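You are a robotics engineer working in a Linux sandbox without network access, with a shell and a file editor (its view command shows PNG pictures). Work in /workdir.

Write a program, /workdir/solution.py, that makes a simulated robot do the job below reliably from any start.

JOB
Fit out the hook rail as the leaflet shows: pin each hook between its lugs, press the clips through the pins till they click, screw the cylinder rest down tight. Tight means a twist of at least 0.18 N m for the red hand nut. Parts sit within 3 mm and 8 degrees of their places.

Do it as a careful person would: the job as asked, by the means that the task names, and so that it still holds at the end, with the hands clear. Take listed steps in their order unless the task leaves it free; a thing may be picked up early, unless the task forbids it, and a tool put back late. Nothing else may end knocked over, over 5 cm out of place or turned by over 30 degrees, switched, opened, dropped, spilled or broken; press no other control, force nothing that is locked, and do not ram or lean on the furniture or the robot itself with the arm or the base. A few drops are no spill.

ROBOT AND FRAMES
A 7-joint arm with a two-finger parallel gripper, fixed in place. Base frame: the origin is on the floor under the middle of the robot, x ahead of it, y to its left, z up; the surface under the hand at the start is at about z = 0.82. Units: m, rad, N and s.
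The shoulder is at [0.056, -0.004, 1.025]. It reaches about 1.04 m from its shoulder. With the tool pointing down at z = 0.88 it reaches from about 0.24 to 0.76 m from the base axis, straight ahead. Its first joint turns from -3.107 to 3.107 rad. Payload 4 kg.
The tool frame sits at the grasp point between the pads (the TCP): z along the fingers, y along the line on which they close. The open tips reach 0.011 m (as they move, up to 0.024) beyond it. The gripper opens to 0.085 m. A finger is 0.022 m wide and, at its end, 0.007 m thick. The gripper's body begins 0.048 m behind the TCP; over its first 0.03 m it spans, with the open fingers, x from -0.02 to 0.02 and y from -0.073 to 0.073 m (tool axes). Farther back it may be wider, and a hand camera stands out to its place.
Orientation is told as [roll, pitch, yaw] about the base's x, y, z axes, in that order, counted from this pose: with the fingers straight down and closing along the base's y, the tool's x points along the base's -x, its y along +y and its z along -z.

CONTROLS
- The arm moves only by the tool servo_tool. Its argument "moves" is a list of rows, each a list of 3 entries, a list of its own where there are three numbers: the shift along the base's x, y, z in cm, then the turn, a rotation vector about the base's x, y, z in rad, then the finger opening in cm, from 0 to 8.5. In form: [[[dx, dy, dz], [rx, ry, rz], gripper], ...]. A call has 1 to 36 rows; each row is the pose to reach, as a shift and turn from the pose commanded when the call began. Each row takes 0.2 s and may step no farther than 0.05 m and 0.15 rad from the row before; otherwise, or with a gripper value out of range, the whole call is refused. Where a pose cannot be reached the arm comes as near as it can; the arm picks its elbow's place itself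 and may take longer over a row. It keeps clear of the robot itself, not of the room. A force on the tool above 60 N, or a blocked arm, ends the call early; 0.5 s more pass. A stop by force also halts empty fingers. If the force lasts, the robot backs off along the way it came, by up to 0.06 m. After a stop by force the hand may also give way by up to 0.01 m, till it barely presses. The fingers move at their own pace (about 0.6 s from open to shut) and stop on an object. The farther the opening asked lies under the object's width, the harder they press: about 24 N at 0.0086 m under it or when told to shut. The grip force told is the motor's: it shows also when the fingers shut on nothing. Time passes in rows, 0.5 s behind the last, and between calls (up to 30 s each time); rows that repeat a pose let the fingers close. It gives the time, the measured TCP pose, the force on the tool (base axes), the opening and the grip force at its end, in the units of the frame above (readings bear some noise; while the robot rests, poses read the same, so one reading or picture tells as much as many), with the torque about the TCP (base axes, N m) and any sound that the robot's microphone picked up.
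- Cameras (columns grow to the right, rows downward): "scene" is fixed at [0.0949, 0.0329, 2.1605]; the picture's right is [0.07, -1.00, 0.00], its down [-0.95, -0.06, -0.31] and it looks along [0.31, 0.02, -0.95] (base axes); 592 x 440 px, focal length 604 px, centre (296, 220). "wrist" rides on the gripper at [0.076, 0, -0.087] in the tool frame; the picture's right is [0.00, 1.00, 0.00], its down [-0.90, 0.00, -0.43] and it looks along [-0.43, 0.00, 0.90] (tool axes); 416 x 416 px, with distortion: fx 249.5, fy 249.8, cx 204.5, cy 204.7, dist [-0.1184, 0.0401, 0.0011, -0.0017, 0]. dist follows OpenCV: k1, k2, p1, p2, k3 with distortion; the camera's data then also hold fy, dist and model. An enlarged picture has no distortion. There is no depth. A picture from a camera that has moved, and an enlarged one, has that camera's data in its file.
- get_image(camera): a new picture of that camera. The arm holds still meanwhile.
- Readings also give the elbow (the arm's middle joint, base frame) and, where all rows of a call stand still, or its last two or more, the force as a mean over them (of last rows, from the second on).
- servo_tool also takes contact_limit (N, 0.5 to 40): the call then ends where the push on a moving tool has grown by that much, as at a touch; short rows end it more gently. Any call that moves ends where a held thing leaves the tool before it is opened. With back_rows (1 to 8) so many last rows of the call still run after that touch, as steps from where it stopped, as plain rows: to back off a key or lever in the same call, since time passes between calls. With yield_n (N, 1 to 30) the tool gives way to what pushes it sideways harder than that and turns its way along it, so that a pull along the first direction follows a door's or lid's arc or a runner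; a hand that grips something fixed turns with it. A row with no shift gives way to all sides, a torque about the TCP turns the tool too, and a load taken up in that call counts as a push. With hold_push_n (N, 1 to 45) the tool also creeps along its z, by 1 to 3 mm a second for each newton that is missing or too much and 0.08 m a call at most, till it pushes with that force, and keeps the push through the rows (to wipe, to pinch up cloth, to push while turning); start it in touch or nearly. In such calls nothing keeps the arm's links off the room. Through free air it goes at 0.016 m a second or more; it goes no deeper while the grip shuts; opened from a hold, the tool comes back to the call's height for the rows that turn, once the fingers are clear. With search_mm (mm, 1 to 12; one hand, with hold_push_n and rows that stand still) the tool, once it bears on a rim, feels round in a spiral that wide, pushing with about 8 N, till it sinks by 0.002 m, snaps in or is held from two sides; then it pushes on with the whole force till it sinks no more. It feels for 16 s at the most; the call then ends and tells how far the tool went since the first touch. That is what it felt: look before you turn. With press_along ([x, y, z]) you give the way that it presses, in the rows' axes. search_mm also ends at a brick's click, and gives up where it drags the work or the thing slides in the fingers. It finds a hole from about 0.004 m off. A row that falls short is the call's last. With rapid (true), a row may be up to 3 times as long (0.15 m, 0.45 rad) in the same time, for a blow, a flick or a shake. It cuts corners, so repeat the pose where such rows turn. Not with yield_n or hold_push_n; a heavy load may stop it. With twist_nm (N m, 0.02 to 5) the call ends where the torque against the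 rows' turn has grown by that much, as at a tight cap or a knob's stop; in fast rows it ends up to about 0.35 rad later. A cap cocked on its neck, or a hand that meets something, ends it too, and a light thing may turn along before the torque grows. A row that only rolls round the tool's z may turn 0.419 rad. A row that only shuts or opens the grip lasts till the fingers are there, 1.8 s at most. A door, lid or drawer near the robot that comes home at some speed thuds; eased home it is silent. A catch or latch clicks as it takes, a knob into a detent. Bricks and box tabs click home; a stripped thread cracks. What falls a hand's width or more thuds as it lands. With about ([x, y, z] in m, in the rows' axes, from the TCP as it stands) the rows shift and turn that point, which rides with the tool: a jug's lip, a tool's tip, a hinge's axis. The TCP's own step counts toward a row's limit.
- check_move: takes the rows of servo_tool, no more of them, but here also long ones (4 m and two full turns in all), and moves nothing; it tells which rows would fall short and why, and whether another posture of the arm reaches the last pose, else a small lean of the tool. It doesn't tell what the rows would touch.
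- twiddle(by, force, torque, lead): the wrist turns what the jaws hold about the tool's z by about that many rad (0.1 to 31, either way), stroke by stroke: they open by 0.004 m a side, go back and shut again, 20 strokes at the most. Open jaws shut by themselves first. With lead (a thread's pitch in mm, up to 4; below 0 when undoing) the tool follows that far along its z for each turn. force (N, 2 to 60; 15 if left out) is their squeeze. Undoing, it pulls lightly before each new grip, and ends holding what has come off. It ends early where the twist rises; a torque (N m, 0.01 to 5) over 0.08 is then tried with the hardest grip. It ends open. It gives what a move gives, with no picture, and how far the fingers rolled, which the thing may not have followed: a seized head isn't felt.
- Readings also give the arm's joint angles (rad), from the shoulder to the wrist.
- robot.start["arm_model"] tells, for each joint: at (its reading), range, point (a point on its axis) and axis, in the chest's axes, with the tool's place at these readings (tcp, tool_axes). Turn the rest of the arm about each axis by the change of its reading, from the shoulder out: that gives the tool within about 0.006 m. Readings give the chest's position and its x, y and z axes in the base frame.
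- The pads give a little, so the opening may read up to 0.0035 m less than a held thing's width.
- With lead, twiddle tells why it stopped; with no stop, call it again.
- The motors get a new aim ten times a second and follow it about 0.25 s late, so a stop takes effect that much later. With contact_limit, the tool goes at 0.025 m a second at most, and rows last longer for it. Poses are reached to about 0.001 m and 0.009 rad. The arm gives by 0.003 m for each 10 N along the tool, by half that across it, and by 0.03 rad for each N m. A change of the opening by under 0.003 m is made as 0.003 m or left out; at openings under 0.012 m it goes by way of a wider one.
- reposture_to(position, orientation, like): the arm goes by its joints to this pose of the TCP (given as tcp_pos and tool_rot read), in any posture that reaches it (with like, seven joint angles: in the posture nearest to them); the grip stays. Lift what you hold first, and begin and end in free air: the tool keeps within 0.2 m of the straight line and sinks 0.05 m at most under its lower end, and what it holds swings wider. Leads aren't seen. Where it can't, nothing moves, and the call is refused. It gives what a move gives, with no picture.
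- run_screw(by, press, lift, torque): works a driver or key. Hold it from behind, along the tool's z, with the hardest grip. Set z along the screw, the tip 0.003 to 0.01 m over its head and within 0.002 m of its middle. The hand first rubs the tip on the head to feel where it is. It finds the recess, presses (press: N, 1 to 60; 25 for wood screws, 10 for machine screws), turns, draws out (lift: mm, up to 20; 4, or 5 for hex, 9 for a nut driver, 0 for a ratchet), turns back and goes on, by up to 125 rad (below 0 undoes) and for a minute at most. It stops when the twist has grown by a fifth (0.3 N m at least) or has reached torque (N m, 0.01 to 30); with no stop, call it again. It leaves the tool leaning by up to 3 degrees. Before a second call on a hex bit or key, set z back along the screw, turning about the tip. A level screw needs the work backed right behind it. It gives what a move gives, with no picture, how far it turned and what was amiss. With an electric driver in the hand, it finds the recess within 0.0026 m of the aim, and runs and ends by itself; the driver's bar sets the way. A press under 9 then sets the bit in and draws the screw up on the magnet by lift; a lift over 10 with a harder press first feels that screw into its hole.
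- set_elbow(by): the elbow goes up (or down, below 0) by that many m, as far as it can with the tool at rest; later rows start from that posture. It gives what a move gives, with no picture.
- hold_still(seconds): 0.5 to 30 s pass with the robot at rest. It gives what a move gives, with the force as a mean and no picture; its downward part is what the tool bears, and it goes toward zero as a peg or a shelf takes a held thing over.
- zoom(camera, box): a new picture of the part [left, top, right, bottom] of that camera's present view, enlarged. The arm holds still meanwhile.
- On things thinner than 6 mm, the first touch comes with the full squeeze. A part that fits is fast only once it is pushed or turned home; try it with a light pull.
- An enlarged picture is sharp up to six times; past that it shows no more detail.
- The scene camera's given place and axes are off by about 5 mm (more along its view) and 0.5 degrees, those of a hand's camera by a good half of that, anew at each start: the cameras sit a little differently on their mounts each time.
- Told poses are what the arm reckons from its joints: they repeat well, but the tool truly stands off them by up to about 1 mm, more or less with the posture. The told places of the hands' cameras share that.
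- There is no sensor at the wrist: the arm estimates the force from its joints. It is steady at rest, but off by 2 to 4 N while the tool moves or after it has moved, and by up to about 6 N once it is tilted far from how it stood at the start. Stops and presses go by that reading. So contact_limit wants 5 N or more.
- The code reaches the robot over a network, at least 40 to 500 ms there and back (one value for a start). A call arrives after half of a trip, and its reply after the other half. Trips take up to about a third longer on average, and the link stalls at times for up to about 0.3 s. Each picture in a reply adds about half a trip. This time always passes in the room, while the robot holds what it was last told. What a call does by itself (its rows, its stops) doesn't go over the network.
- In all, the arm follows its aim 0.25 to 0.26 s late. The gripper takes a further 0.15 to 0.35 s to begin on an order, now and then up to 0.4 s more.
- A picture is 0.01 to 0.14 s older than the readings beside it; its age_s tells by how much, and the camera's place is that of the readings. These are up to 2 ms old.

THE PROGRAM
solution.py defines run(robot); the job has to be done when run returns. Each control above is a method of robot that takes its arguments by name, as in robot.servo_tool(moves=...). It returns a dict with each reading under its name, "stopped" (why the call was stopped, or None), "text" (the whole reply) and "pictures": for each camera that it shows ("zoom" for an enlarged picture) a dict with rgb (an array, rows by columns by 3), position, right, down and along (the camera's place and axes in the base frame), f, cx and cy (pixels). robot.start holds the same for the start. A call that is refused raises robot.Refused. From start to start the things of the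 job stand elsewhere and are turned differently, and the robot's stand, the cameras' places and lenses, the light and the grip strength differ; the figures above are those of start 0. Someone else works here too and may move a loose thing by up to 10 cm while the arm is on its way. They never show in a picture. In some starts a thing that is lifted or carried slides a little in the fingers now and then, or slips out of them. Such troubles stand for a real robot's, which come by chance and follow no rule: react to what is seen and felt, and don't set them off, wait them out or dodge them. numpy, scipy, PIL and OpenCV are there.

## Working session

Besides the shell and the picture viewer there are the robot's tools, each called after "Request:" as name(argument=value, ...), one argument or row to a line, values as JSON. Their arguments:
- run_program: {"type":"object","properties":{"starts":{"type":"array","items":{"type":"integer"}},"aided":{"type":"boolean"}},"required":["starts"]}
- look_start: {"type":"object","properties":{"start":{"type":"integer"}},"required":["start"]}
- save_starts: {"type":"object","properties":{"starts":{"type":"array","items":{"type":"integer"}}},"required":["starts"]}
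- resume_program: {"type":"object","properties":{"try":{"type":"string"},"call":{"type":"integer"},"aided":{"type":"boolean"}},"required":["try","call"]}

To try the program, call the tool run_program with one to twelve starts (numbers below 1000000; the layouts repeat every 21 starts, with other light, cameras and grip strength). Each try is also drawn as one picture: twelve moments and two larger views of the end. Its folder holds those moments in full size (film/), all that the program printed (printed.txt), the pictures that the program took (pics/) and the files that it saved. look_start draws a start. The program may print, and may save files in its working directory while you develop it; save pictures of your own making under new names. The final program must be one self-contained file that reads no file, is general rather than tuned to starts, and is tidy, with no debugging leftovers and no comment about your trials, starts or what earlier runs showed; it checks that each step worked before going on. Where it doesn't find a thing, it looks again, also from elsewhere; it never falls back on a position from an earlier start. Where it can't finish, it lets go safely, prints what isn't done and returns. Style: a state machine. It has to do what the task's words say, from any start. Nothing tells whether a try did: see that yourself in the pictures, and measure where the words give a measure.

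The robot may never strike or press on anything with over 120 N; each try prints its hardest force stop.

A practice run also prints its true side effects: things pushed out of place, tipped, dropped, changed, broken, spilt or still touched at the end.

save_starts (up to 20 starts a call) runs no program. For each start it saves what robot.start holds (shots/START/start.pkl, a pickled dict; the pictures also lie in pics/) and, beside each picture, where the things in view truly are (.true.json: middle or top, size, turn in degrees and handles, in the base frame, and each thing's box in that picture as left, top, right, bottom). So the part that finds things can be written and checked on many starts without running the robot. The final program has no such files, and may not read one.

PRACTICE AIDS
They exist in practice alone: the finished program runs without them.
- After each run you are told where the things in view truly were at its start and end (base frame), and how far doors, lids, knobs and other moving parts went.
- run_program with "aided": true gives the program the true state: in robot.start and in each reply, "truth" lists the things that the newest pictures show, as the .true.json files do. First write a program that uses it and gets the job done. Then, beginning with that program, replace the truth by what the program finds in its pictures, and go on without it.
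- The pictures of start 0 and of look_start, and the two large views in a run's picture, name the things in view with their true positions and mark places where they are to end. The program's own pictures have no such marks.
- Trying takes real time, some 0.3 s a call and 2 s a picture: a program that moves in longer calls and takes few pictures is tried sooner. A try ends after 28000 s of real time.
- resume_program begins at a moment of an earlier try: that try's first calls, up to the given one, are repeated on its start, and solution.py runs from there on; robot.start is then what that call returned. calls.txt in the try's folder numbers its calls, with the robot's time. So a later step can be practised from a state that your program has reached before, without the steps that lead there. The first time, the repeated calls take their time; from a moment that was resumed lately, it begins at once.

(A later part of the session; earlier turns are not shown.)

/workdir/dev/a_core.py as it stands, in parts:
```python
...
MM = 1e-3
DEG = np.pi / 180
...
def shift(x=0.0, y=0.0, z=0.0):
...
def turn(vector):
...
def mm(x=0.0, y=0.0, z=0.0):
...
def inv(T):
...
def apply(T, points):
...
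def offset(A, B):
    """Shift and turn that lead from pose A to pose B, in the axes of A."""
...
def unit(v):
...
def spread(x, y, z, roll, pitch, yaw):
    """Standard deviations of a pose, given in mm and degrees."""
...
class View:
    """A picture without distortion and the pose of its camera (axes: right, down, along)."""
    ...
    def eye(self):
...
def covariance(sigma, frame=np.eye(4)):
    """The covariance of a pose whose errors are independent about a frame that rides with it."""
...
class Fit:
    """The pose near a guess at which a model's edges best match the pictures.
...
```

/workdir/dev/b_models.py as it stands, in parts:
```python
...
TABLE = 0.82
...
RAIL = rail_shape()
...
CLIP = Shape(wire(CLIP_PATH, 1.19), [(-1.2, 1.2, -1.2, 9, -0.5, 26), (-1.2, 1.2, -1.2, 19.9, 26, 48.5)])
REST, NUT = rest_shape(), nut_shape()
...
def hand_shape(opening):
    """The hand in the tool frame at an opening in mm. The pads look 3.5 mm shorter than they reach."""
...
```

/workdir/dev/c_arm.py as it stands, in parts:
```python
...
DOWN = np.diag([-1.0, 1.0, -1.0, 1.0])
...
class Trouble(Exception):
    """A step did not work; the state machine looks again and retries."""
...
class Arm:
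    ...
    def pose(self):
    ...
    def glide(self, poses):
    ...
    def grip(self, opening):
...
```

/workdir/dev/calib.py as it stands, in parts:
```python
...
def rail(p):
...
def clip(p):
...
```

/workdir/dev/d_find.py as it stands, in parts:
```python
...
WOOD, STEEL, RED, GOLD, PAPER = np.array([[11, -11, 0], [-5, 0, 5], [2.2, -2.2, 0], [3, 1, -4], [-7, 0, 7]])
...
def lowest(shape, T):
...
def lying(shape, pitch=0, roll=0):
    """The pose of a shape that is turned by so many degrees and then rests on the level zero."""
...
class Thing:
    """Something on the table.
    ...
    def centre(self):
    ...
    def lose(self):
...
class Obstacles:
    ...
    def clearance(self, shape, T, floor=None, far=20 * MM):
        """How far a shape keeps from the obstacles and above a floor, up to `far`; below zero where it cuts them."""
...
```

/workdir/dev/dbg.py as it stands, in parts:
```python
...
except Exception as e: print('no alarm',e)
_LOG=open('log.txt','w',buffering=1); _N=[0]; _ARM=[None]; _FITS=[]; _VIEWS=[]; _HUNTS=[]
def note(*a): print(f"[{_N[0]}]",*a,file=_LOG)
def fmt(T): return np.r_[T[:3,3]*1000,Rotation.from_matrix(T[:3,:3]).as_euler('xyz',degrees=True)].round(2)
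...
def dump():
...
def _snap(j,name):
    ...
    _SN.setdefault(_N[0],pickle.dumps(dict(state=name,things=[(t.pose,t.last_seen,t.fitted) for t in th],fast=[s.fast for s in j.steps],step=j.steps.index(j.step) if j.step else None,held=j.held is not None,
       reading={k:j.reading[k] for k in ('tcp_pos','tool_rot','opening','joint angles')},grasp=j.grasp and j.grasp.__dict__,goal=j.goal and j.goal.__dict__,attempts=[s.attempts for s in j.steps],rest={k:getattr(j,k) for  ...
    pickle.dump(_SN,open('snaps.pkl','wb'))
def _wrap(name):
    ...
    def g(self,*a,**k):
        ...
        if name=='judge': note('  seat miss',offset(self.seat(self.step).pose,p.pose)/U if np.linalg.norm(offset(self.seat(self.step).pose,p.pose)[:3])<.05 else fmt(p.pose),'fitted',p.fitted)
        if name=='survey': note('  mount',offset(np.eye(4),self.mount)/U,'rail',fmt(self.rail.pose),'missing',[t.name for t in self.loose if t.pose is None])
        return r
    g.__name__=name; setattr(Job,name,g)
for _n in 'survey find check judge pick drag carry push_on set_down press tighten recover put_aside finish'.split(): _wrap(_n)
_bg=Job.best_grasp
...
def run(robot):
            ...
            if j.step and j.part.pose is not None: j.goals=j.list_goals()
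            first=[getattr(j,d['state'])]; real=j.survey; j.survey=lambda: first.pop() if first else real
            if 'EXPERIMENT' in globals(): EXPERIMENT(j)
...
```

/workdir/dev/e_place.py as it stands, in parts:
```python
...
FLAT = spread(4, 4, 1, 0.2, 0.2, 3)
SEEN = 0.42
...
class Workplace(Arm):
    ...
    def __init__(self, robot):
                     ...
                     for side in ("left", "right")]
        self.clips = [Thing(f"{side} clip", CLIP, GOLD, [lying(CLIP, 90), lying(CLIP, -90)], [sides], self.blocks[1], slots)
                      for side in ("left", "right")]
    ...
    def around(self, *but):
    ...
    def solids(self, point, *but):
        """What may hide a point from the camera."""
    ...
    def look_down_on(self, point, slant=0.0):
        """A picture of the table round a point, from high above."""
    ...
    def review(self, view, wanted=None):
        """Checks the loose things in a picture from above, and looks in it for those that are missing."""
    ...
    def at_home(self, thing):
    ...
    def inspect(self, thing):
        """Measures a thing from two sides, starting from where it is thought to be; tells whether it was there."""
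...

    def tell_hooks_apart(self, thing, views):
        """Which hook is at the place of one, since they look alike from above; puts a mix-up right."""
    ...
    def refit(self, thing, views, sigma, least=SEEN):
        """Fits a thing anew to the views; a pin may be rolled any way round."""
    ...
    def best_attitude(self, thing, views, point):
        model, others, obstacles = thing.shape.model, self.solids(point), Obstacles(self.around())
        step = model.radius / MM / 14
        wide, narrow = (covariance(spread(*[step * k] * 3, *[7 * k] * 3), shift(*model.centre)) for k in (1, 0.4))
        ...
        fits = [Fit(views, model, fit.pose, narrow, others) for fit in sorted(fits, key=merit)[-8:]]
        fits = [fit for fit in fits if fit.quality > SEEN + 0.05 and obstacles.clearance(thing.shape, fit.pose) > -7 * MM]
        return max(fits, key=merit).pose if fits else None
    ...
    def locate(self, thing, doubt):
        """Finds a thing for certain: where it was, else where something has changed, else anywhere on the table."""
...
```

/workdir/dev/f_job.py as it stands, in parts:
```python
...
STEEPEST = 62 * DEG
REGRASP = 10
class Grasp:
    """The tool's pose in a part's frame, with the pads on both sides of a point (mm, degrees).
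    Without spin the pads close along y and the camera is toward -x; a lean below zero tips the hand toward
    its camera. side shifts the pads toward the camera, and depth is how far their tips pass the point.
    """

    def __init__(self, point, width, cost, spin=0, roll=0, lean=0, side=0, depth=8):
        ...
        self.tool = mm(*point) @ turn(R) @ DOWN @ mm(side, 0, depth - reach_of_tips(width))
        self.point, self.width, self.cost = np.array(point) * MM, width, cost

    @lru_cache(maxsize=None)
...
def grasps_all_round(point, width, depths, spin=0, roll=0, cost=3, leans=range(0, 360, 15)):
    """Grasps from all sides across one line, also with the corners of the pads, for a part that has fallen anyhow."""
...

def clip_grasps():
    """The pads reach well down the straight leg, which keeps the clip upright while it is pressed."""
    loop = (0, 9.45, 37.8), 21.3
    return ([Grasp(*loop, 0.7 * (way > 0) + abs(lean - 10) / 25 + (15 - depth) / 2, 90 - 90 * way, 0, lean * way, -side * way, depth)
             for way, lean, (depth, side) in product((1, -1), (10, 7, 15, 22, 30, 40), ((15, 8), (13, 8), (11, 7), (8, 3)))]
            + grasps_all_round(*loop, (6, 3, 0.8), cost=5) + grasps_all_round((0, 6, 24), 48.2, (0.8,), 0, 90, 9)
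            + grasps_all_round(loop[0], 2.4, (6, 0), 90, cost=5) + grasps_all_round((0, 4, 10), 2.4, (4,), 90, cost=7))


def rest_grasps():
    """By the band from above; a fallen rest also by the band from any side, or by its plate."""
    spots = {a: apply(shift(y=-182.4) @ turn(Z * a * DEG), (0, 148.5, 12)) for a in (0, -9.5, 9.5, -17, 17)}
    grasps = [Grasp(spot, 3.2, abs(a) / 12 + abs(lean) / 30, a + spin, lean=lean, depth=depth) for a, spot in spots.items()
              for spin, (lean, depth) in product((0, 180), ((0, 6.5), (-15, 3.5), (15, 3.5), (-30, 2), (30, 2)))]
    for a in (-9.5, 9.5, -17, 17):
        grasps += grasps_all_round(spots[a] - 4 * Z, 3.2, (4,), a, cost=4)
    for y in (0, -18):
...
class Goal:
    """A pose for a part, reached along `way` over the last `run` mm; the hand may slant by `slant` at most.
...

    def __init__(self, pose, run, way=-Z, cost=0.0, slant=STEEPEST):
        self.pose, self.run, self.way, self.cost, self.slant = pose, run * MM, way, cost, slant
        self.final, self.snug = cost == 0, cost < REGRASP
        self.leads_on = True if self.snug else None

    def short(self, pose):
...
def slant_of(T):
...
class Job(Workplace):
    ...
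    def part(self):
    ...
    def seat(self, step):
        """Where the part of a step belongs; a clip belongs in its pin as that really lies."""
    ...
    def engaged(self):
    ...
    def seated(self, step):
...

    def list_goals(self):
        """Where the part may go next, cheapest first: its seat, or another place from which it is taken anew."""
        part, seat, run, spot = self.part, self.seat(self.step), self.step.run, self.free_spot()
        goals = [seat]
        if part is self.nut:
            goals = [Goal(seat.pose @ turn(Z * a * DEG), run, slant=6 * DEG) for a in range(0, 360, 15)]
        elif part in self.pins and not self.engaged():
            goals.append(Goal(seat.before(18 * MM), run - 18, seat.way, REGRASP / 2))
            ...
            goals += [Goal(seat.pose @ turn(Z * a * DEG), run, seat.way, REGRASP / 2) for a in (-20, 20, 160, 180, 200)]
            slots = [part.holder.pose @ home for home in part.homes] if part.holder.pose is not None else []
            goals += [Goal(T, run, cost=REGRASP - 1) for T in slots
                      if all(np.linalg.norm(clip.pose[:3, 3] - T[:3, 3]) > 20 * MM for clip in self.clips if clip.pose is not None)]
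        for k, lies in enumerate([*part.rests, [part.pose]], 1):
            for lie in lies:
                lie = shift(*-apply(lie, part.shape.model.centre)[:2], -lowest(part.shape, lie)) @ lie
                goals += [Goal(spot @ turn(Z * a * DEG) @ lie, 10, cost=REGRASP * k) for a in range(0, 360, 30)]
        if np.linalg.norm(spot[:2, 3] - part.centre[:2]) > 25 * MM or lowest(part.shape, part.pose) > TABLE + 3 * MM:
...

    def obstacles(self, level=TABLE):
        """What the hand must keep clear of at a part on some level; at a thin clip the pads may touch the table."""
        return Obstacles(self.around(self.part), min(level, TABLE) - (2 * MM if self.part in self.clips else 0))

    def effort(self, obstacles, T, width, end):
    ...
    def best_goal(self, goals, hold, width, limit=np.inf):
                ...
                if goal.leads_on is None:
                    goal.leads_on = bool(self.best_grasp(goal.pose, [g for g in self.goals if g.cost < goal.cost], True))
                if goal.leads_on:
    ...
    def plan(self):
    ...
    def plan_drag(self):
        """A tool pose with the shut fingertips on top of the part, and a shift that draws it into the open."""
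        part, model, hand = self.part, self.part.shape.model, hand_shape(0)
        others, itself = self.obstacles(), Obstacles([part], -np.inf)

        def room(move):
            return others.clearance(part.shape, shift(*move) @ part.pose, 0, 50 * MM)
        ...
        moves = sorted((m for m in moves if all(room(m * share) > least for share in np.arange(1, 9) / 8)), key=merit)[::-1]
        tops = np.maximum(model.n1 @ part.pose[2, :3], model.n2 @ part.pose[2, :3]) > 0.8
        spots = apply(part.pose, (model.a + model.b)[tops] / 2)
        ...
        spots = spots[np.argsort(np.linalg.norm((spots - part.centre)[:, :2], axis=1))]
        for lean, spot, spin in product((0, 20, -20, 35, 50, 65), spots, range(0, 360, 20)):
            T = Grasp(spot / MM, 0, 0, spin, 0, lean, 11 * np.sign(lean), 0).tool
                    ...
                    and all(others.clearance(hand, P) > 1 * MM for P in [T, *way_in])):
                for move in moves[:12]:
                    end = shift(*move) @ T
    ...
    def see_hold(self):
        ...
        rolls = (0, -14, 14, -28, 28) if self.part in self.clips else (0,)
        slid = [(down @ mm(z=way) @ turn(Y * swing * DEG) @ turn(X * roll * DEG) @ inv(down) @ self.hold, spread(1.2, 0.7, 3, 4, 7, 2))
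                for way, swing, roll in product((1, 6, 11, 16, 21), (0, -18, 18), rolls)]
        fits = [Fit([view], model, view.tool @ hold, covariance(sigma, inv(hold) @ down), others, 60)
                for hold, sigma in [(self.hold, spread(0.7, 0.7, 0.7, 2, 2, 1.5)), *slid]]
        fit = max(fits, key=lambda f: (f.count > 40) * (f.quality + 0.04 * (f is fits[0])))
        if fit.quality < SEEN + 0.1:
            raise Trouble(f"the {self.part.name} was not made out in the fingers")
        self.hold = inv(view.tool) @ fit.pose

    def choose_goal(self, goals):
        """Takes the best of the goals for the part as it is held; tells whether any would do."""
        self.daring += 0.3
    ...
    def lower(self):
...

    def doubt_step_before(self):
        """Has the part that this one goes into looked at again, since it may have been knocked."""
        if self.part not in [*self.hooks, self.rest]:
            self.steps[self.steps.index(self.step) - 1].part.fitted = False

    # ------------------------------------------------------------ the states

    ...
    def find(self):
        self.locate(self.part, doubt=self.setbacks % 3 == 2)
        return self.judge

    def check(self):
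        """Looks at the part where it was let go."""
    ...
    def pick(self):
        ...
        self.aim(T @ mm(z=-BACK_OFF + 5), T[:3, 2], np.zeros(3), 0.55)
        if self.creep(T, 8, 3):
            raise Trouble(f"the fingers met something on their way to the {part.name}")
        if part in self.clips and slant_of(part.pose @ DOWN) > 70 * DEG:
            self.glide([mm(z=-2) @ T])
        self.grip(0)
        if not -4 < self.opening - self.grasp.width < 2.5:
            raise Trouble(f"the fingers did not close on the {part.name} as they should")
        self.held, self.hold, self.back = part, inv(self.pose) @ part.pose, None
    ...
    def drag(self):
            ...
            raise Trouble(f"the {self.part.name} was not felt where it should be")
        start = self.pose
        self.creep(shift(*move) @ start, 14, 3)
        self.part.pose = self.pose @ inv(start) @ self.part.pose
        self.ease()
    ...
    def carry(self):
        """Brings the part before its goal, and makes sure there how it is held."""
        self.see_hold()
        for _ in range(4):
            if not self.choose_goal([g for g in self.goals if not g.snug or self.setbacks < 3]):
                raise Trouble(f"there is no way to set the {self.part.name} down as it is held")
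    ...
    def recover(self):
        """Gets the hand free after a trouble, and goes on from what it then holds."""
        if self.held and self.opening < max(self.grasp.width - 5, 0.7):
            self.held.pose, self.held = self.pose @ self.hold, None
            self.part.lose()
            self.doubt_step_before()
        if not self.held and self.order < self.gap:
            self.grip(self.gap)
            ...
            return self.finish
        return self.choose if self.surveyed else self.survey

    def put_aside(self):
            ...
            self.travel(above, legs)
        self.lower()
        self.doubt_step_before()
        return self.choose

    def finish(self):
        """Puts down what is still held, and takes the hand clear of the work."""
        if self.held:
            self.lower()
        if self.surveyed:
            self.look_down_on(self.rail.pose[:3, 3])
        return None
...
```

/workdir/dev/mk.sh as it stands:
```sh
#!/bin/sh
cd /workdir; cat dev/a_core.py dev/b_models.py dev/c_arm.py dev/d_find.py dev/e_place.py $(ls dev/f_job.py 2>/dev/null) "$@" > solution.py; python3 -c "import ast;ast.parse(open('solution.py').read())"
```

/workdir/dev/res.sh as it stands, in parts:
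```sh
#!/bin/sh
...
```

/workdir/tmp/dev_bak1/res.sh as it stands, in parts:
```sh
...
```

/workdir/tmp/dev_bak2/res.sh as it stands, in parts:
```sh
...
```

View /workdir/tmp/a.png

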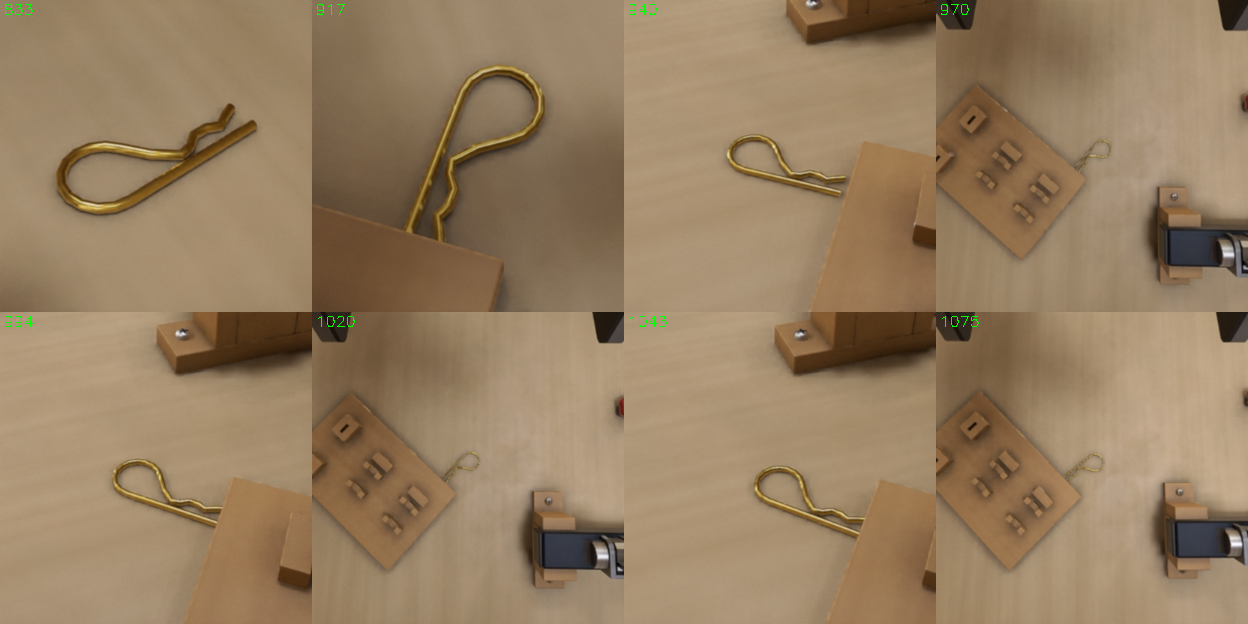

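```bash
cd /workdir; cat > tmp/e.py <<'EOF'
exec(open('/workdir/tmp/ed.py').read())
sub('f_job.py','''    its camera. side shifts the pads toward the camera, and depth is how far their tips pass the point.
''','''    its camera. side shifts the pads toward the camera, and depth is how far their tips pass the point.
    A depth below zero makes it a pinch: the tips feel for what the part lies on, and close gently.
''','''        self.point, self.width, self.cost = np.array(point) * MM, width, cost
''','''        self.point, self.width, self.cost, self.pinch = np.array(point) * MM, width, cost, depth < 0
''')
cut('f_job.py','def clip_grasps():','def rest_grasps','''def clip_grasps():
    """The pads reach well down the straight leg, which keeps the clip upright while it is pressed.

    A fallen clip is also taken across its loop from any side, by its faces, or with a pinch where it lies flat.
    """
    loop, legs, ends = ((0, 9.45, 37.8), 21.3), ((0, 3.9, 3), 10.2), ((0, 6, 24), 48.2)
    grasps = [Grasp(*loop, 0.7 * (way > 0) + abs(lean - 10) / 25 + (15 - depth) / 2, 90 - 90 * way, 0, lean * way, -side * way, depth)
              for way, lean, (depth, side) in product((1, -1), (10, 7, 15, 22, 30, 40), ((15, 8), (13, 8), (11, 7), (8, 3)))]
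    grasps += grasps_all_round(*loop, (7, 5, 3.5), cost=5) + grasps_all_round(*legs, (5,), cost=7)
    grasps += grasps_all_round(loop[0], 2.4, (9, 6, 2), 90, cost=5) + grasps_all_round((0, 4, 14), 2.4, (4,), 90, cost=7)
    return grasps + [Grasp(*spot, cost + abs(side) / 5, spin, roll * (-1 if spin else 1), lean, side, -0.8)
                     for spot, roll, cost in ((loop, 0, 7), (ends, 90, 8), (legs, 0, 8))
                     for spin, lean, side in product((0, 180), (90, -90), (0, -6, 6))]


''')
sub('f_job.py','''            slots = [part.holder.pose @ home for home in part.homes] if part.holder.pose is not None else []
            goals += [Goal(T, run, cost=REGRASP - 1) for T in slots
                      if all(np.linalg.norm(clip.pose[:3, 3] - T[:3, 3]) > 20 * MM for clip in self.clips if clip.pose is not None)]
        for k, lies in enumerate([*part.rests, [part.pose]], 1):
            for lie in lies:
                lie = shift(*-apply(lie, part.shape.model.centre)[:2], -lowest(part.shape, lie)) @ lie
''','''            goals += [Goal(T, 10, cost=REGRASP) for T in self.ledges()]
        for k, lies in enumerate([*part.rests, [part.pose]], 1):
            for lie in lies:
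                lie = shift(*-apply(lie, part.shape.model.centre)[:2], 1.5 * MM - lowest(part.shape, lie)) @ lie
''','''    def list_goals(self):
''','''    def ledges(self):
        """Poses in which a clip lies flat on the base of a block, its loop out over the edge for the pads to get round."""
        obstacles, poses = Obstacles(self.around(self.part)), []
        for block in self.around(*self.loose[2:], self.rail, self.leaflet):
            half = block.shape.halves[0] / MM
            for quarter, share, pitch in product(range(4), (-0.75, -0.35, 0, 0.35, 0.75), (90, -90)):
                edge = turn(Z * quarter * np.pi / 2) @ mm(half[quarter % 2], share * half[1 - quarter % 2], 2 * half[2] + 3.2)
                poses.append(block.pose @ edge @ mm(7.5) @ turn(Z * (90 - pitch) * DEG) @ turn(Y * pitch * DEG) @ mm(0, -7, -37.8))
        return [T for T in poses if obstacles.clearance(CLIP, T) > 1.9 * MM]

    def list_goals(self):
''','''        """What the hand must keep clear of at a part on some level; at a thin clip the pads may touch the table."""
        return Obstacles(self.around(self.part), min(level, TABLE) - (2 * MM if self.part in self.clips else 0))
''','''        """What the hand must keep clear of at a part that seems to lie on some level."""
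        return Obstacles(self.around(self.part), min(level, TABLE))
''','''        slid = [(down @ mm(z=way) @ turn(Y * swing * DEG) @ turn(X * roll * DEG) @ inv(down) @ self.hold, spread(1.2, 0.7, 3, 4, 7, 2))
                for way, swing, roll in product((1, 6, 11, 16, 21), (0, -18, 18), rolls)]
        fits = [Fit([view], model, view.tool @ hold, covariance(sigma, inv(hold) @ down), others, 60)
                for hold, sigma in [(self.hold, spread(0.7, 0.7, 0.7, 2, 2, 1.5)), *slid]]
        fit = max(fits, key=lambda f: (f.count > 40) * (f.quality + 0.04 * (f is fits[0])))
        if fit.quality < SEEN + 0.1:
            raise Trouble(f"the {self.part.name} was not made out in the fingers")
        self.hold = inv(view.tool) @ fit.pose
''','''        edge_on = self.part in self.clips and self.grasp.width < 3
        if edge_on:
            moves = [(mm(z=way), spread(0.2, 0.7, 0.5, 2, 0.3, 2)) for way in range(0, 22, 3)]
        else:
            moves = [(np.eye(4), spread(0.7, 0.7, 0.7, 2, 2, 1.5))]
            moves += [(mm(z=way) @ turn(Y * swing * DEG) @ turn(X * roll * DEG), spread(1.2, 0.7, 3, 4, 7, 2))
                      for way, swing, roll in product((1, 6, 11, 16, 21), (0, -18, 18), rolls)]
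        holds = [(down @ move @ inv(down) @ self.hold, sigma) for move, sigma in moves]
        fits = [Fit([view], model, view.tool @ hold, covariance(sigma, inv(hold) @ down), others, 60) for hold, sigma in holds]
        fit = max(fits, key=lambda f: (f.quality + 0.04 * (f is fits[0]) - 0.4) * (f.count if edge_on else f.count > 40))
        if fit.quality < SEEN + 0.1:
            raise Trouble(f"the {self.part.name} was not made out in the fingers")
        self.hold = inv(view.tool) @ fit.pose
        return view

    def see_seat(self, view):
        """Allows for the little by which the tool truly stands off its told pose, as the rail in the picture shows."""
        point = self.goal.pose[:3, 3]
        frame, sight = inv(self.rail.pose) @ shift(*point), unit(view.eye - point)
        fit = Fit([view], RAIL.model, self.rail.pose, covariance(spread(0.7, 0.7, 0.7, 0.15, 0.15, 0.15), frame),
                  self.solids(point, self.rail), 30)
        if fit.quality > 0.55:
            miss = (fit.pose @ frame)[:3, 3] - point
            self.hold = inv(self.pose) @ shift(*(sight * (miss @ sight) - miss)) @ self.pose @ self.hold
''','''            self.see_hold()
            if np.linalg.norm(offset(before, self.pose @ self.hold) / spread(4, 4, 4, 6, 6, 6)) < 1 and self.choose_goal([self.goal]):
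''','''            view = self.see_hold()
            if np.linalg.norm(offset(before, self.pose @ self.hold) / spread(4, 4, 4, 6, 6, 6)) < 1 and self.choose_goal([self.goal]):
                if self.goal.snug:
                    self.see_seat(view)
''','''        if part in self.clips and slant_of(part.pose @ DOWN) > 70 * DEG:
            self.glide([mm(z=-2) @ T])
        self.grip(0)
        if not -4 < self.opening - self.grasp.width < 2.5:
''','''        if self.grasp.pinch:
            self.grip(self.grasp.width + 4)
            self.creep(mm(z=-5) @ T, 5, 0.7)
        self.grip(self.grasp.width - 3.5 if self.grasp.pinch else 0)
        if not self.gripping() or self.opening > self.grasp.width + 2.5:
''','''        if self.creep(T, 8, 3):
''','''        if self.creep(T @ mm(z=-2 * self.grasp.pinch), 8, 3):
''','''        if self.held and self.opening < max(self.grasp.width - 5, 0.7):
            self.held.pose, self.held = self.pose @ self.hold, None
            self.part.lose()
            self.doubt_step_before()
''','''        dropped = self.held and not self.gripping()
        if dropped:
            self.held.pose, self.held = self.pose @ self.hold, None
            self.part.lose()
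''','''        return self.choose if self.surveyed else self.survey
''','''        if dropped and np.linalg.norm(self.part.last_seen - self.seat(self.step).pose[:3, 3]) < 0.1:
            return self.look_back
        return self.choose if self.surveyed else self.survey
''','''        self.lower()
        self.doubt_step_before()
        return self.choose
''','''        self.lower()
        return self.look_back

    def look_back(self):
        """Makes sure that the part which this one goes into has not been knocked from its place."""
        if self.part not in [*self.hooks, self.rest]:
            before = self.steps[self.steps.index(self.step) - 1]
            before.part.fitted = self.inspect(before.part) and self.seated(before)
        return self.choose
''','''    def doubt_step_before(self):
        """Has the part that this one goes into looked at again, since it may have been knocked."""
        if self.part not in [*self.hooks, self.rest]:
            self.steps[self.steps.index(self.step) - 1].part.fitted = False

''','','''    def choose_goal(self, goals):
''','''    def gripping(self):
        return self.opening > max(self.grasp.width - 4.5, self.order + 0.7)

    def choose_goal(self, goals):
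''','''        start = self.pose
        self.creep(shift(*move) @ start, 14, 3)
''','''        self.glide([mm(z=-1.5) @ self.pose])
        start = self.pose
        self.creep(shift(*move) @ start, 12, 3)
''','''        self.locate(self.part, doubt=self.setbacks % 3 == 2)
''','''        self.locate(self.part, doubt=self.setbacks % 3 == 2)
        if self.part in self.clips and not self.at_home(self.part) and not self.engaged():
            self.measure_blocks()
''')
sub('e_place.py','''        self.clips = [Thing(f"{side} clip", CLIP, GOLD, [lying(CLIP, 90), lying(CLIP, -90)], [sides], self.blocks[1], slots)''',
'''        self.clips = [Thing(f"{side} clip", CLIP, GOLD, [lying(CLIP, 90), lying(CLIP, -90)], [[], sides], self.blocks[1], slots)''',
'''        model, others, obstacles = thing.shape.model, self.solids(point), Obstacles(self.around())
''','''        model, others = thing.shape.model, self.solids(point)
''','''obstacles.clearance(thing.shape, fit.pose) > -7 * MM]''','''lowest(thing.shape, fit.pose) > TABLE - 5 * MM]''',
'''    def tell_hooks_apart(''','''    def measure_blocks(self):
        for block in self.blocks:
            view = block.pose is not None and self.look_down_on(block.centre)
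            if view and not self.refit(block, [view], FLAT):
                self.review(view)

    def tell_hooks_apart(''')
sub('dbg.py',"recover put_aside finish'","recover put_aside look_back finish'")
EOF
python3 tmp/e.py; dev/mk.sh; cat > tmp/t3.py <<'EOF'
exec(open('/workdir/tmp/off.py').read())
for run,call in (('031_start8',466),('031_start8',493),('031_start8',1126),('031_start3',178),('031_start3',210),('031_start3',264),('031_start2',244),('031_start2',283)):
    j=load(run,call); p=j.part; print(run,call,len(j.ledges()))
    for k in range(5):
        t=time.time()
        if j.plan():
            g=j.best_goal(j.goals,inv(j.grasp.tool),j.grasp.width)[1]
            print('   ',j.grasp.args,'slant',round(slant_of(p.pose@j.grasp.tool)/DEG),'->',g.cost,round(slant_of(g.pose@j.grasp.tool)/DEG),fmt(g.pose)[:3],j.daring,round(time.time()-t,1),'s')
            if g.snug: break
            p.pose=mm(z=-1.8)@g.pose
        else:
            try: G,m=j.plan_drag(); print(f'    drag {slant_of(G)/DEG:.0f}/{np.linalg.norm(m)*1000:.0f} '); p.pose=shift(*m)@p.pose
            except Trouble: print('    X'); break
EOF
python3 tmp/t3.py
```

```text
031_start8 466 28
    [[0, 6, 24], 48.2, 9.2, 0, 90, 90, 6, -0.8] slant 0 -> 10 0 [ 297.01 -449.47  830.04] 0.0 0.9 s
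    [[0.0, 9.4, 37.8], 21.3, 7.0, 180, 0, 330, 7.5, 3.5] slant 60 -> 0.0 30 [ 581.56 -299.4   886.14] 0.0 0.8 s
031_start8 493 28
    [[0.0, 9.4, 37.8], 21.3, 7.0, 0, 0, 90, 0, -0.8] slant 1 -> 10 0 [674.91  34.46 830.53] 0.0 0.7 s
    [[0.0, 9.4, 37.8], 21.3, 6.2, 180, 0, 330, 6, 5] slant 60 -> 0.0 30 [ 581.56 -299.4   886.14] 0.0 0.8 s
031_start8 1126 28
    [[0.0, 3.9, 3.0], 10.2, 8.0, 0, 0, 90, 0, -0.8] slant 2 -> 20 0 [ 419.93 -283.98  822.69] 0.0 1.0 s
    [[0.0, 9.4, 37.8], 21.3, 7.0, 0, 0, 90, 0, -0.8] slant 0 -> 10 0 [674.91  34.46 830.53] 0.0 0.5 s
    [[0.0, 9.4, 37.8], 21.3, 6.2, 180, 0, 330, 6, 5] slant 60 -> 0.0 30 [ 581.8  -299.45  886.14] 0.0 1.2 s
031_start3 178 28
    [[0.0, 9.4, 37.8], 2.4, 5.0, 90, 0, 285, 0, 9] slant 2 -> 40 2 [449.27 -99.98 830.16] 0.0 3.1 s
    drag 20/25 
    [[0.0, 9.4, 37.8], 2.4, 5.0, 90, 0, 285, 0, 9] slant 2 -> 40 2 [449.27 -99.98 830.16] 0.0 3.2 s
    drag 20/25 
    drag 20/25 
031_start3 210 28
    drag 20/25 
    drag 20/25 
    [[0.0, 9.4, 37.8], 2.4, 5.0, 90, 0, 285, 0, 9] slant 2 -> 40 2 [ 466.22 -118.89  830.23] 0.0 3.2 s
    drag 20/25 
    drag 20/25 
031_start3 264 28
    [[0.0, 9.4, 37.8], 2.4, 6.5, 90, 0, 315, 0, 6] slant 1 -> 30 1 [ 495.07 -106.47  827.22] 0.0 0.3 s
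    [[0.0, 9.4, 37.8], 21.3, 3.7, 180, 0, -15, 3, 8] slant 48 -> 0.0 15 [624.7  271.6  887.15] 0.0 0.1 s
031_start2 244 28
    drag 0/25 
    [[0.0, 9.4, 37.8], 2.4, 8.7, 270, 0, 300, 9, 2] slant 28 -> 40 28 [206.31 336.53 822.61] 0.0 3.2 s
    drag 0/70 
    [[0.0, 9.4, 37.8], 2.4, 5.0, 90, 0, 90, 0, 9] slant 2 -> 40 2 [178.01 364.79 822.61] 0.0 3.4 s
    drag 0/70 
031_start2 283 28
    X
```

```bash
cd /workdir; cat > tmp/e.py <<'EOF'
exec(open('/workdir/tmp/ed.py').read())
sub('f_job.py','''    grasps += grasps_all_round(loop[0], 2.4, (9, 6, 2), 90, cost=5) + grasps_all_round((0, 4, 14), 2.4, (4,), 90, cost=7)
''','''    grasps += grasps_all_round(loop[0], 2.4, (9, 6, 2), 90, cost=5)
    for y, z in ((4, 18), (4, 4), (18, 38), (9, 46), (0, 34)):
        grasps += grasps_all_round((0, y, z), 2.4, (2.5,), 90, cost=8)
''','''cost=0.0, slant=STEEPEST):
''','''cost=0.0, slant=STEEPEST, leads_on=None):
''','''        self.leads_on = True if self.snug else None
''','''        self.leads_on = self.snug or leads_on
''','''[g for g in self.goals if g.cost < goal.cost], True))''','''[g for g in self.goals if g.cost < goal.cost - 4], True))''')
cut('f_job.py','            goals += [Goal(T, 10, cost=REGRASP) for T in self.ledges()]','    def obstacles(self','''            goals += [Goal(T, 10, cost=REGRASP + 3 * np.linalg.norm(T[:3, 3] - part.centre)) for T in self.ledges()]
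            for tilt, roll in product((25, -25), range(0, 360, 45)):
                goals += on_table(turn(Y * tilt * DEG) @ turn(X * roll * DEG), 3, leads_on=True, height=5)
        for regrasps, lies in enumerate([*part.rests, [part.pose]], 1):
            goals += [goal for lie in lies for goal in on_table(lie, regrasps)]
        obstacles = Obstacles(self.around(part))
        if (obstacles.clearance(part.shape, part.pose, 0, 0.07) < obstacles.clearance(NUT, spot, 0, 0.07) - 25 * MM
                or abs(np.linalg.norm(part.centre[:2]) - 0.5) > 0.15):
            goals += on_table(part.pose, len(part.rests) + 2, leads_on=True)
        return sorted(goals, key=lambda goal: goal.cost)

''')
sub('f_job.py','''        goals = [seat]
        if part is self.nut:''','''
        def on_table(lie, regrasps, leads_on=None, height=1.5):
            lie = shift(*-apply(lie, part.shape.model.centre)[:2], height * MM - lowest(part.shape, lie)) @ lie
            return [Goal(spot @ turn(Z * a * DEG) @ lie, 10, cost=REGRASP * regrasps, leads_on=leads_on) for a in range(0, 360, 30)]

        goals = [seat]
        if part is self.nut:''','''        """Where the part may go next, cheapest first: its seat, or another place from which it is taken anew."""
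''','''        """Where the part may go next, cheapest first: its seat, or another place from which it is taken anew.

        A clip that is held by its faces can be let go aslant, to fall flat. Failing all else, a part that lies
        in a tight place is brought into the open.
        """
''')
EOF
python3 tmp/e.py; dev/mk.sh; sed -i 's/if g.snug: break/if g.snug or g.cost==30: break/' tmp/t3.py; python3 tmp/t3.py
```

```text
031_start8 466 28
    [[0, 6, 24], 48.2, 9.2, 0, 90, 90, 6, -0.8] slant 0 -> 10.192324247978897 0 [ 297.01 -449.47  830.04] 0.0 0.8 s
    [[0.0, 9.4, 37.8], 21.3, 7.0, 180, 0, 330, 7.5, 3.5] slant 60 -> 0.0 30 [ 581.56 -299.4   886.14] 0.0 0.3 s
031_start8 493 28
    [[0.0, 9.4, 37.8], 21.3, 7.0, 0, 0, 90, 0, -0.8] slant 1 -> 10.64519784399011 0 [ 297.01 -449.47  830.04] 0.0 1.0 s
    [[0.0, 9.4, 37.8], 21.3, 7.0, 180, 0, 330, 7.5, 3.5] slant 60 -> 0.0 30 [ 581.56 -299.4   886.14] 0.0 0.3 s
031_start8 1126 28
    [[0.0, 3.9, 3.0], 10.2, 8.0, 0, 0, 90, 0, -0.8] slant 2 -> 20 0 [ 419.93 -283.98  822.69] 0.0 1.1 s
    [[0.0, 9.4, 37.8], 21.3, 7.0, 0, 0, 90, 0, -0.8] slant 0 -> 10.633416624892597 0 [ 294.75 -459.69  829.89] 0.0 0.9 s
    [[0.0, 9.4, 37.8], 21.3, 7.0, 180, 0, 330, 7.5, 3.5] slant 60 -> 0.0 30 [ 581.8  -299.45  886.14] 0.0 0.3 s
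031_start3 178 28
    [[0.0, 9.4, 37.8], 2.4, 5.0, 270, 0, 75, 0, 9] slant 2 -> 30 38 [ 470.08 -118.17  830.36] 0.0 7.4 s
031_start3 210 28
    [[0.0, 9.4, 37.8], 2.4, 5.0, 270, 0, 75, 0, 9] slant 2 -> 30 38 [ 470.08 -118.17  830.36] 0.0 7.9 s
031_start3 264 28
    [[0.0, 9.4, 37.8], 2.4, 6.5, 90, 0, 315, 0, 6] slant 1 -> 30 1 [ 495.07 -106.47  827.22] 0.0 0.7 s
031_start2 244 28
    [[0, 18, 38], 2.4, 8.2, 270, 0, 285, 8.5, 2.5] slant 13 -> 30 29 [185.92 377.67 826.18] 0.0 7.9 s
031_start2 283 28
    X
```

```bash
cd /workdir; cat > tmp/t4.py <<'EOF'
exec(open('/workdir/tmp/off.py').read())
j=load('031_start2',283); p=j.part; o=j.obstacles(); print(fmt(inv(p.holder.pose)@p.pose),o.clearance(CLIP,p.pose)/MM,[ (t.name,fmt(t.pose)[:3]) for t in j.around() if np.linalg.norm(t.centre-p.centre)<.1])
r=[]
for g in j.step.grasps:
    T=p.pose@g.tool
    if slant_of(T)<STEEPEST and g.fits(CLIP): r.append((min(o.clearance(hand_shape(round(g.width+7)),T@mm(z=-b)) for b in (0,10,20))/MM,round(slant_of(T)/DEG),g.args))
for x in sorted(r,key=lambda x:-x[0])[:5]: print(x)
EOF
python3 tmp/t4.py
```

```text
[ -15.29  -23.89    9.06   89.33   23.69 -131.87] -0.028271818722247835 [('pin block', array([492.77, 157.12, 819.36])), ('left clip', array([464.64, 160.7 , 828.43])), ('right pin', array([474.89, 148.49, 842.16]))]
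(np.float64(-1.916963076046068), 28, [[0, 4, 4], 2.4, 8.2, 270, 0, 255, -8.5, 2.5])
(np.float64(-1.9169630760460716), 28, [[0, 4, 4], 2.4, 8.2, 90, 0, 105, 8.5, 2.5])
(np.float64(-1.9426822136007909), 24, [[0, 4, 18], 2.4, 8.2, 90, 0, 90, -8.5, 2.5])
(np.float64(-1.9426822136007995), 24, [[0, 4, 18], 2.4, 8.2, 270, 0, 270, 8.5, 2.5])
(np.float64(-2.170056169524677), 27, [[0, 4, 18], 2.4, 8.2, 90, 0, 75, -8.5, 2.5])
```

```bash
cd /workdir; cat > tmp/e.py <<'EOF'
exec(open('/workdir/tmp/ed.py').read())
sub('f_job.py','''        """A tool pose with the shut fingertips on top of the part, and a shift that draws it into the open."""
''','''        """A tool pose with the shut fingertips on top of the part, and a shift that draws it into the open.

        Where it is hemmed in, a short nudge has to do, another way each time.
        """
''','''        tops = np.maximum''','''        nudges = [apply(turn(Z * (2.4 * self.step.attempts + a * DEG)), X * 12 * MM) for a in range(0, 360, 45)]
        tops = np.maximum''','''        for lean, spot, spin in product((0, 20, -20, 35, 50, 65), spots, range(0, 360, 20)):''','''        for choice, lean, spot, spin in product((moves[:12], nudges), (0, 20, -20, 35, 50, 65), spots, range(0, 360, 20)):''',
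'''                for move in moves[:12]:''','''                for move in choice:''')
sub('dbg.py',"        if name=='survey': note(","        if name=='survey': pickle.dump([(P,{k:x for k,x in v.__dict__.items() if k!='occluders'},list(d.values())) for P,v,d in self.album],open('album.pkl','wb'))\n        if name=='judge' and 'RESUME' in globals() and p.fitted and p is _ARM[1]: return None\n        if name=='survey': note(",
"_ARM=[None]","_ARM=[None,None]",
"            first=[getattr","""            _ARM[1]=j.step and j.part
            if os.path.exists(RESUME[0]+'/album.pkl'):
                for P,vd,ps in pickle.load(open(RESUME[0]+'/album.pkl','rb')):
                    v=View.__new__(View); v.__dict__.update(vd); v.occluders=[]; j.album.append((P,v,dict(zip(j.loose,ps))))
            if d['grasp']: j.grasp.__dict__.setdefault('pinch',False)
            first=[getattr""",
"back gap daring","back gap daring straight_on")
EOF
python3 tmp/e.py; dev/mk.sh; python3 tmp/t3.py | tail -6; dev/res.sh 031_start8 493
```

```text
    [[0.0, 9.4, 37.8], 2.4, 6.5, 90, 0, 315, 0, 6] slant 1 -> 30 1 [ 495.07 -106.47  827.22] 0.0 0.7 s
031_start2 244 28
    [[0, 18, 38], 2.4, 8.2, 270, 0, 285, 8.5, 2.5] slant 13 -> 30 29 [185.92 377.67 826.18] 0.0 7.6 s
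031_start2 283 28
    drag 0/12 
    [[0, 18, 38], 2.4, 8.2, 270, 0, 300, 8.5, 2.5] slant 37 -> 30 29 [176.05 357.54 825.62] 0.7 0.4 s
/workdir/runs/031_start8
```

Request:
resume_program(
  try="031_start8",
  call=493,
  aided=true,
)

```text
start 8: the program ran to its end; ended at 1196 s after 91 calls; force stops 0; side effects: none; picture: runs/033_start8/film.png
truly, at the start (base frame, m): cylinder hook middle [0.652, 0.019, 0.873], turned -134.0 degrees; clevis pin middle [0.471, -0.434, 0.827], turned -96.0 degrees; hose hook middle [0.699, 0.066, 0.865], turned -134.0 degrees; clevis pin middle [0.35, -0.432, 0.845], turned -82.0 degrees; cylinder rest middle [0.585, -0.116, 0.828], turned -145.0 degrees; red hand nut middle [0.502, -0.174, 0.83], turned 78.0 degrees; hook block middle [0.681, 0.037, 0.829], turned -134.0 degrees
truly, at the end (base frame, m): hose hook middle [0.565, -0.309, 0.923], turned -135.0 degrees; clevis pin middle [0.572, -0.312, 0.901], turned 46.0 degrees; cylinder rest middle [0.585, -0.116, 0.828], turned -145.0 degrees; hitch clip middle [0.575, -0.294, 0.91], turned 44.0 degrees; red hand nut middle [0.502, -0.174, 0.83], turned 78.0 degrees; leaflet middle [0.851, -0.315, 0.953], turned -128.0 degrees; pin block middle [0.35, -0.436, 0.832], turned -171.0 degrees; hook block middle [0.681, 0.037, 0.829], turned -134.0 degrees
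Not done: cylinder rest, hand nut.
```

```bash
cd /workdir; export V="  fit \|== judge\|== set_down\|== recover\|joints\|set_elbow\|== find\|== carry\|== check\|changes"; tmp/lg.sh 033_start8 0 1250 150 | head -50; dev/res.sh 031_start3 178
```

```text
[493] seat miss [ 392.09 -256.01 820.77 100.83 -89.27 -100.62] fitted False
[493] == pick right clip t 1010
[493] grasp [[0.0, 9.4, 37.8], 21.3, 7.0, 0, 0, 90, 0, -0.8] gap 33 slant 1 1.2 s
[501] {'cl': 5} F [2.25 0.99 4.63] w 25.3
[502] {} F [1.31 0. 6.65] w 21.2
[504] hold change [-0.52 -1.15 0.13 0.48 0.4 0.01] w 21.2 grip 18.2 q 0.63
[504] goal cost 10.64519784399011
[508] hold change [-0.18 0.2 0.47 -0.57 -0.28 0.37] w 21.2 grip 17.6 q 0.72
[508] goal cost 10.64519784399011
[515] part vs goal [-2.19 -0.23 -0.04 -0.03 -0.05 -0.05]
[525] seat miss [ 296.73 -449.53 828.46 80.94 -88.89 -72.3 ] fitted False
[525] == pick right clip t 1079
[525] grasp [[0.0, 9.4, 37.8], 21.3, 6.2, 180, 0, 330, 6, 5] gap 33 slant 60 0.3 s
[537] hold change [ 0.04 0.21 0.27 -0.89 -0.14 -0.43] w 21.2 grip 32.0 q 0.66
[543] hold change [-0.22 -0. -0.06 -0.04 1. 0.08] w 21.2 grip 31.7 q 0.69
[545] {'cl': 5} stop: row 18: touch {} F [ 1. -0.3 1. ] w 21.2
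[545] part vs goal [ 0.29 -0.1 0.77 -0.09 -0.41 -0.07]
[545] == press right clip t 1123
[546] {} F [-1.34 1.75 9.59] w 21.2
[547] {} F [-3.69 4.29 11.28] w 20.7
[548] {} F [-4.84 5.63 11.9 ] w 20.7
[561] seat miss [-0.5 1.36 -0.67 -0.97 -0.56 -0.36] fitted False
[561] == pick right clip t 1154
[561] grasp [[0.0, 9.4, 37.8], 21.3, 0.1, 180, 0, -7, 8, 15] gap 33 slant 6 0.0 s
[568] == push_on right clip t 1167
[570] part vs goal [ 0.24 0.7 -1.12 0.14 0.21 0.33]
[570] == press right clip t 1170
[571] {} F [0.74 1.35 9.45] w 21.2
[572] {} F [ 0.23 1.12 12.4 ] w 21.2
[573] {} stop: None {'heard': 'snap'} F [ 0.58 0.82 13.56] w 21.2
[574] {} F [ 2.88 -1.5 4.59] w 21.2
[584] seat miss [-0.54 -0.9 0.33 -2.29 0.16 -1.1 ] fitted True
[584] peak MB 141 cpu 13
/workdir/runs/031_start3
```

Request:
resume_program(
  try="031_start3",
  call=178,
  aided=true,
)

```text
start 3: the program ran to its end; ended at 2176 s after 788 calls; force stops 0; side effects: none; picture: runs/034_start3/film.png
truly, at the start (base frame, m): cylinder hook middle [0.511, 0.427, 0.873], turned -53.0 degrees; clevis pin middle [0.67, -0.085, 0.845], turned -30.0 degrees; hose hook middle [0.473, 0.48, 0.865], turned -53.0 degrees; clevis pin middle [0.642, -0.132, 0.845], turned -30.0 degrees; cylinder rest middle [0.475, 0.164, 0.828], turned 45.0 degrees; hitch clip middle [0.602, -0.173, 0.852], turned -120.0 degrees; hitch clip middle [0.651, -0.201, 0.852], turned -120.0 degrees; red hand nut middle [0.683, 0.179, 0.83], turned -61.0 degrees; pin block middle [0.645, -0.134, 0.832], turned -120.0 degrees
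truly, at the end (base frame, m): cylinder hook middle [0.616, 0.29, 0.931], turned -91.0 degrees; clevis pin middle [0.625, 0.286, 0.901], turned -90.0 degrees; hose hook middle [0.473, 0.48, 0.865], turned -53.0 degrees; clevis pin middle [0.642, -0.132, 0.845], turned -30.0 degrees; cylinder rest middle [0.475, 0.164, 0.828], turned 45.0 degrees; hitch clip middle [0.642, -0.066, 0.834], turned -26.0 degrees; hitch clip middle [0.651, -0.201, 0.852], turned -120.0 degrees; red hand nut middle [0.683, 0.179, 0.83], turned -61.0 degrees; leaflet middle [0.857, 0.228, 0.953], turned -92.0 degrees; hook block middle [0.498, 0.458, 0.829], turned -53.0 degrees; pin block middle [0.645, -0.134, 0.832], turned -120.0 degrees
Trouble: the fingers did not close on the left clip as they should.
Trouble: the fingers did not close on the left clip as they should.
Trouble: the fingers did not close on the left clip as they should.
Trouble: the arm stopped (stopped in row 5: the held thing left the tool).
Trouble: the fingers did not close on the left clip as they should.
Trouble: the arm stopped (stopped in row 3: the held thing left the tool).
Trouble: the left clip was not found.
Trouble: the left clip was not found.
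Trouble: the left clip was not found.
Trouble: the left clip was not found.
Trouble: the left clip was not found.
Trouble: the left clip was not found.
Trouble: the left clip was not found.
Trouble: the left clip was not found.
Not done: left clip, hose hook, right pin, right clip, cylinder rest, hand nut.
```

```bash
cd /workdir; export V="  fit \|== judge\|== set_down\|== recover\|joints\|set_elbow\|== find\|== carry\|== check\|changes\|== pick"; tmp/lg.sh 034_start3 0 620 150 | head -80
```

```text
[178] seat miss [ 517.46 105.93 828.88 -73.26 0.12 -107.66] fitted False
[178] grasp [[0.0, 9.4, 37.8], 2.4, 5.0, 270, 0, 75, 0, 9] gap 9 slant 2 8.0 s
[189] hold change [-0.01 -0.24 -0.07 1.19 -0.02 -0.85] w 2.4 grip 28.6 q 0.85
[189] goal cost 30
[193] hold change [-0. -0.17 -0.05 0.15 -0.03 0.42] w 2.4 grip 29.1 q 0.9
[193] goal cost 30
[199] part vs goal [ 2.38 2.65 -1.94 0.18 -0.04 0.31]
[227] discern left clip [217, 220, 227] [ 589. -164. 853.] q [0.25, 0.25, 0.23, 0.23] None 4.8 s
[243] discern left clip [234, 236, 243] [ 589. -164. 853.] q [0.25, 0.24, 0.24, 0.24] None 4.1 s
[260] discern left clip [250, 252, 260] [ 600. -171. 853.] q [0.33, 0.32, 0.31, 0.31] None 3.4 s
[270] seat miss [ 478.75 -116.44 820.75 92.05 89.85 159.12] fitted False
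[270] grasp [[0.0, 9.4, 37.8], 21.3, 7.0, 0, 0, -90, 0, -0.8] gap 33 slant 0 0.2 s
[277] {'cl': 5} stop: row 10: touch {} F [ 1.1 -0.6 1.9] w 25.7
[278] {} stop: row 2: the held thing left the tool {} F [ 1.22 -1.15 4.34] w 18.0
[278] !! TROUBLE the fingers did not close on the left clip as they should
[294] seat miss [ 476.82 -115.4 820.91 63.88 89.31 131.61] fitted False
[294] grasp [[0.0, 9.4, 37.8], 21.3, 7.0, 180, 0, 90, 0, -0.8] gap 33 slant 1 0.1 s
[301] {'cl': 5} stop: row 10: touch {} F [-0.9 -1.3 3.4] w 25.7
[302] {} stop: row 4: the held thing left the tool {} F [-0.76 -1.43 4.8 ] w 17.5
[302] !! TROUBLE the fingers did not close on the left clip as they should
[317] discern left clip [310, 314, 317] [477. -90. 821.] q [0.77, 0.77, 0.77, 0.77] [ 477.53 -115.39 821.07 92.88 89.24 162.77] 3.7 s
[326] seat miss [ 477.35 -115.51 820.98 -74.3 87.69 -4.49] fitted False
[326] grasp [[0.0, 9.4, 37.8], 21.3, 7.0, 0, 0, -90, 0, -0.8] gap 33 slant 2 0.1 s
[334] {'cl': 5} stop: row 11: touch {} F [-0.5 -2.3 1.7] w 25.7
[335] {} F [-0.85 -1.18 4.88] w 17.5
[335] !! TROUBLE the fingers did not close on the left clip as they should
[352] seat miss [ 477.46 -115.72 821.69 142.89 89.8 -148.19] fitted False
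[352] grasp [[0.0, 9.4, 37.8], 21.3, 7.0, 0, 0, -90, 0, -0.8] gap 33 slant 0 0.1 s
[360] {'cl': 5} stop: row 12: touch {} F [-0.4 -1.2 1.7] w 25.7
[363] hold change [-0.09 -0.46 0.26 -0. -0.78 -0.32] w 21.1 grip 19.8 q 0.72
[363] goal cost 10.355501344601095
[364] {} stop: row 5: the held thing left the tool {} F [-1.22 -1.49 2.71] w 14.9
[364] !! TROUBLE the arm stopped (stopped in row 5: the held thing left the tool)
[385] discern left clip [374, 378, 385] [ 590. -164. 852.] q [0.24, 0.22, 0.21, 0.2] None 3.8 s
[401] discern left clip [392, 394, 401] [ 601. -171. 852.] q [0.37, 0.33, 0.33, 0.31] None 3.4 s
[415] seat miss [417.04 -37.97 820.18 67.7 -89.57 71.66] fitted False
[415] grasp [[0.0, 9.4, 37.8], 21.3, 7.0, 0, 0, 90, 0, -0.8] gap 33 slant 0 0.4 s
[424] {'cl': 5} stop: row 10: touch {} F [-1.4 -1.4 2.1] w 24.7
[425] {} stop: row 3: the held thing left the tool {} F [-0.6 -0.41 6.19] w 17.5
[425] !! TROUBLE the fingers did not close on the left clip as they should
[442] discern left clip [435, 439, 442] [429. -61. 821.] q [0.76, 0.76, 0.76, 0.75] [ 415.65 -39.47 821.26 -89.47 -89.39 -132.01] 3.8 s
[450] seat miss [ 415.78 -39.54 821.43 -119.86 -89.69 -101.68] fitted False
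[450] grasp [[0.0, 9.4, 37.8], 21.3, 7.0, 180, 0, -90, 0, -0.8] gap 33 slant 0 0.4 s
[459] {'cl': 5} stop: row 12: touch {} F [-0.72 0.73 7.65] w 25.2
[462] hold change [ 0.04 0.69 0.18 0.05 -1.23 0.41] w 21.1 grip 19.0 q 0.66
[462] goal cost 10.632158517613709
[466] {} stop: row 3: the held thing left the tool {'heard': 'thud'} F [-1.7 -1.7 3.5] w 17.5
[466] !! TROUBLE the arm stopped (stopped in row 3: the held thing left the tool)
[489] discern left clip [477, 481, 489] [ 590. -164. 852.] q [0.22, 0.22, 0.2, 0.2] None 3.7 s
[505] discern left clip [496, 498, 505] [ 601. -171. 852.] q [0.33, 0.32, 0.3, 0.29] None 3.1 s
[535] !! TROUBLE the left clip was not found
[550] discern left clip [539, 543, 550] [ 590. -165. 852.] q [0.31, 0.29, 0.28, 0.27] None 4.3 s
[563] discern left clip [554, 556, 563] [ 601. -171. 852.] q [0.37, 0.33, 0.3, 0.29] None 4.2 s
[591] !! TROUBLE the left clip was not found
[610] discern left clip [599, 603, 610] [ 590. -165. 852.] q [0.2, 0.2, 0.2, 0.19] None 4.5 s
```

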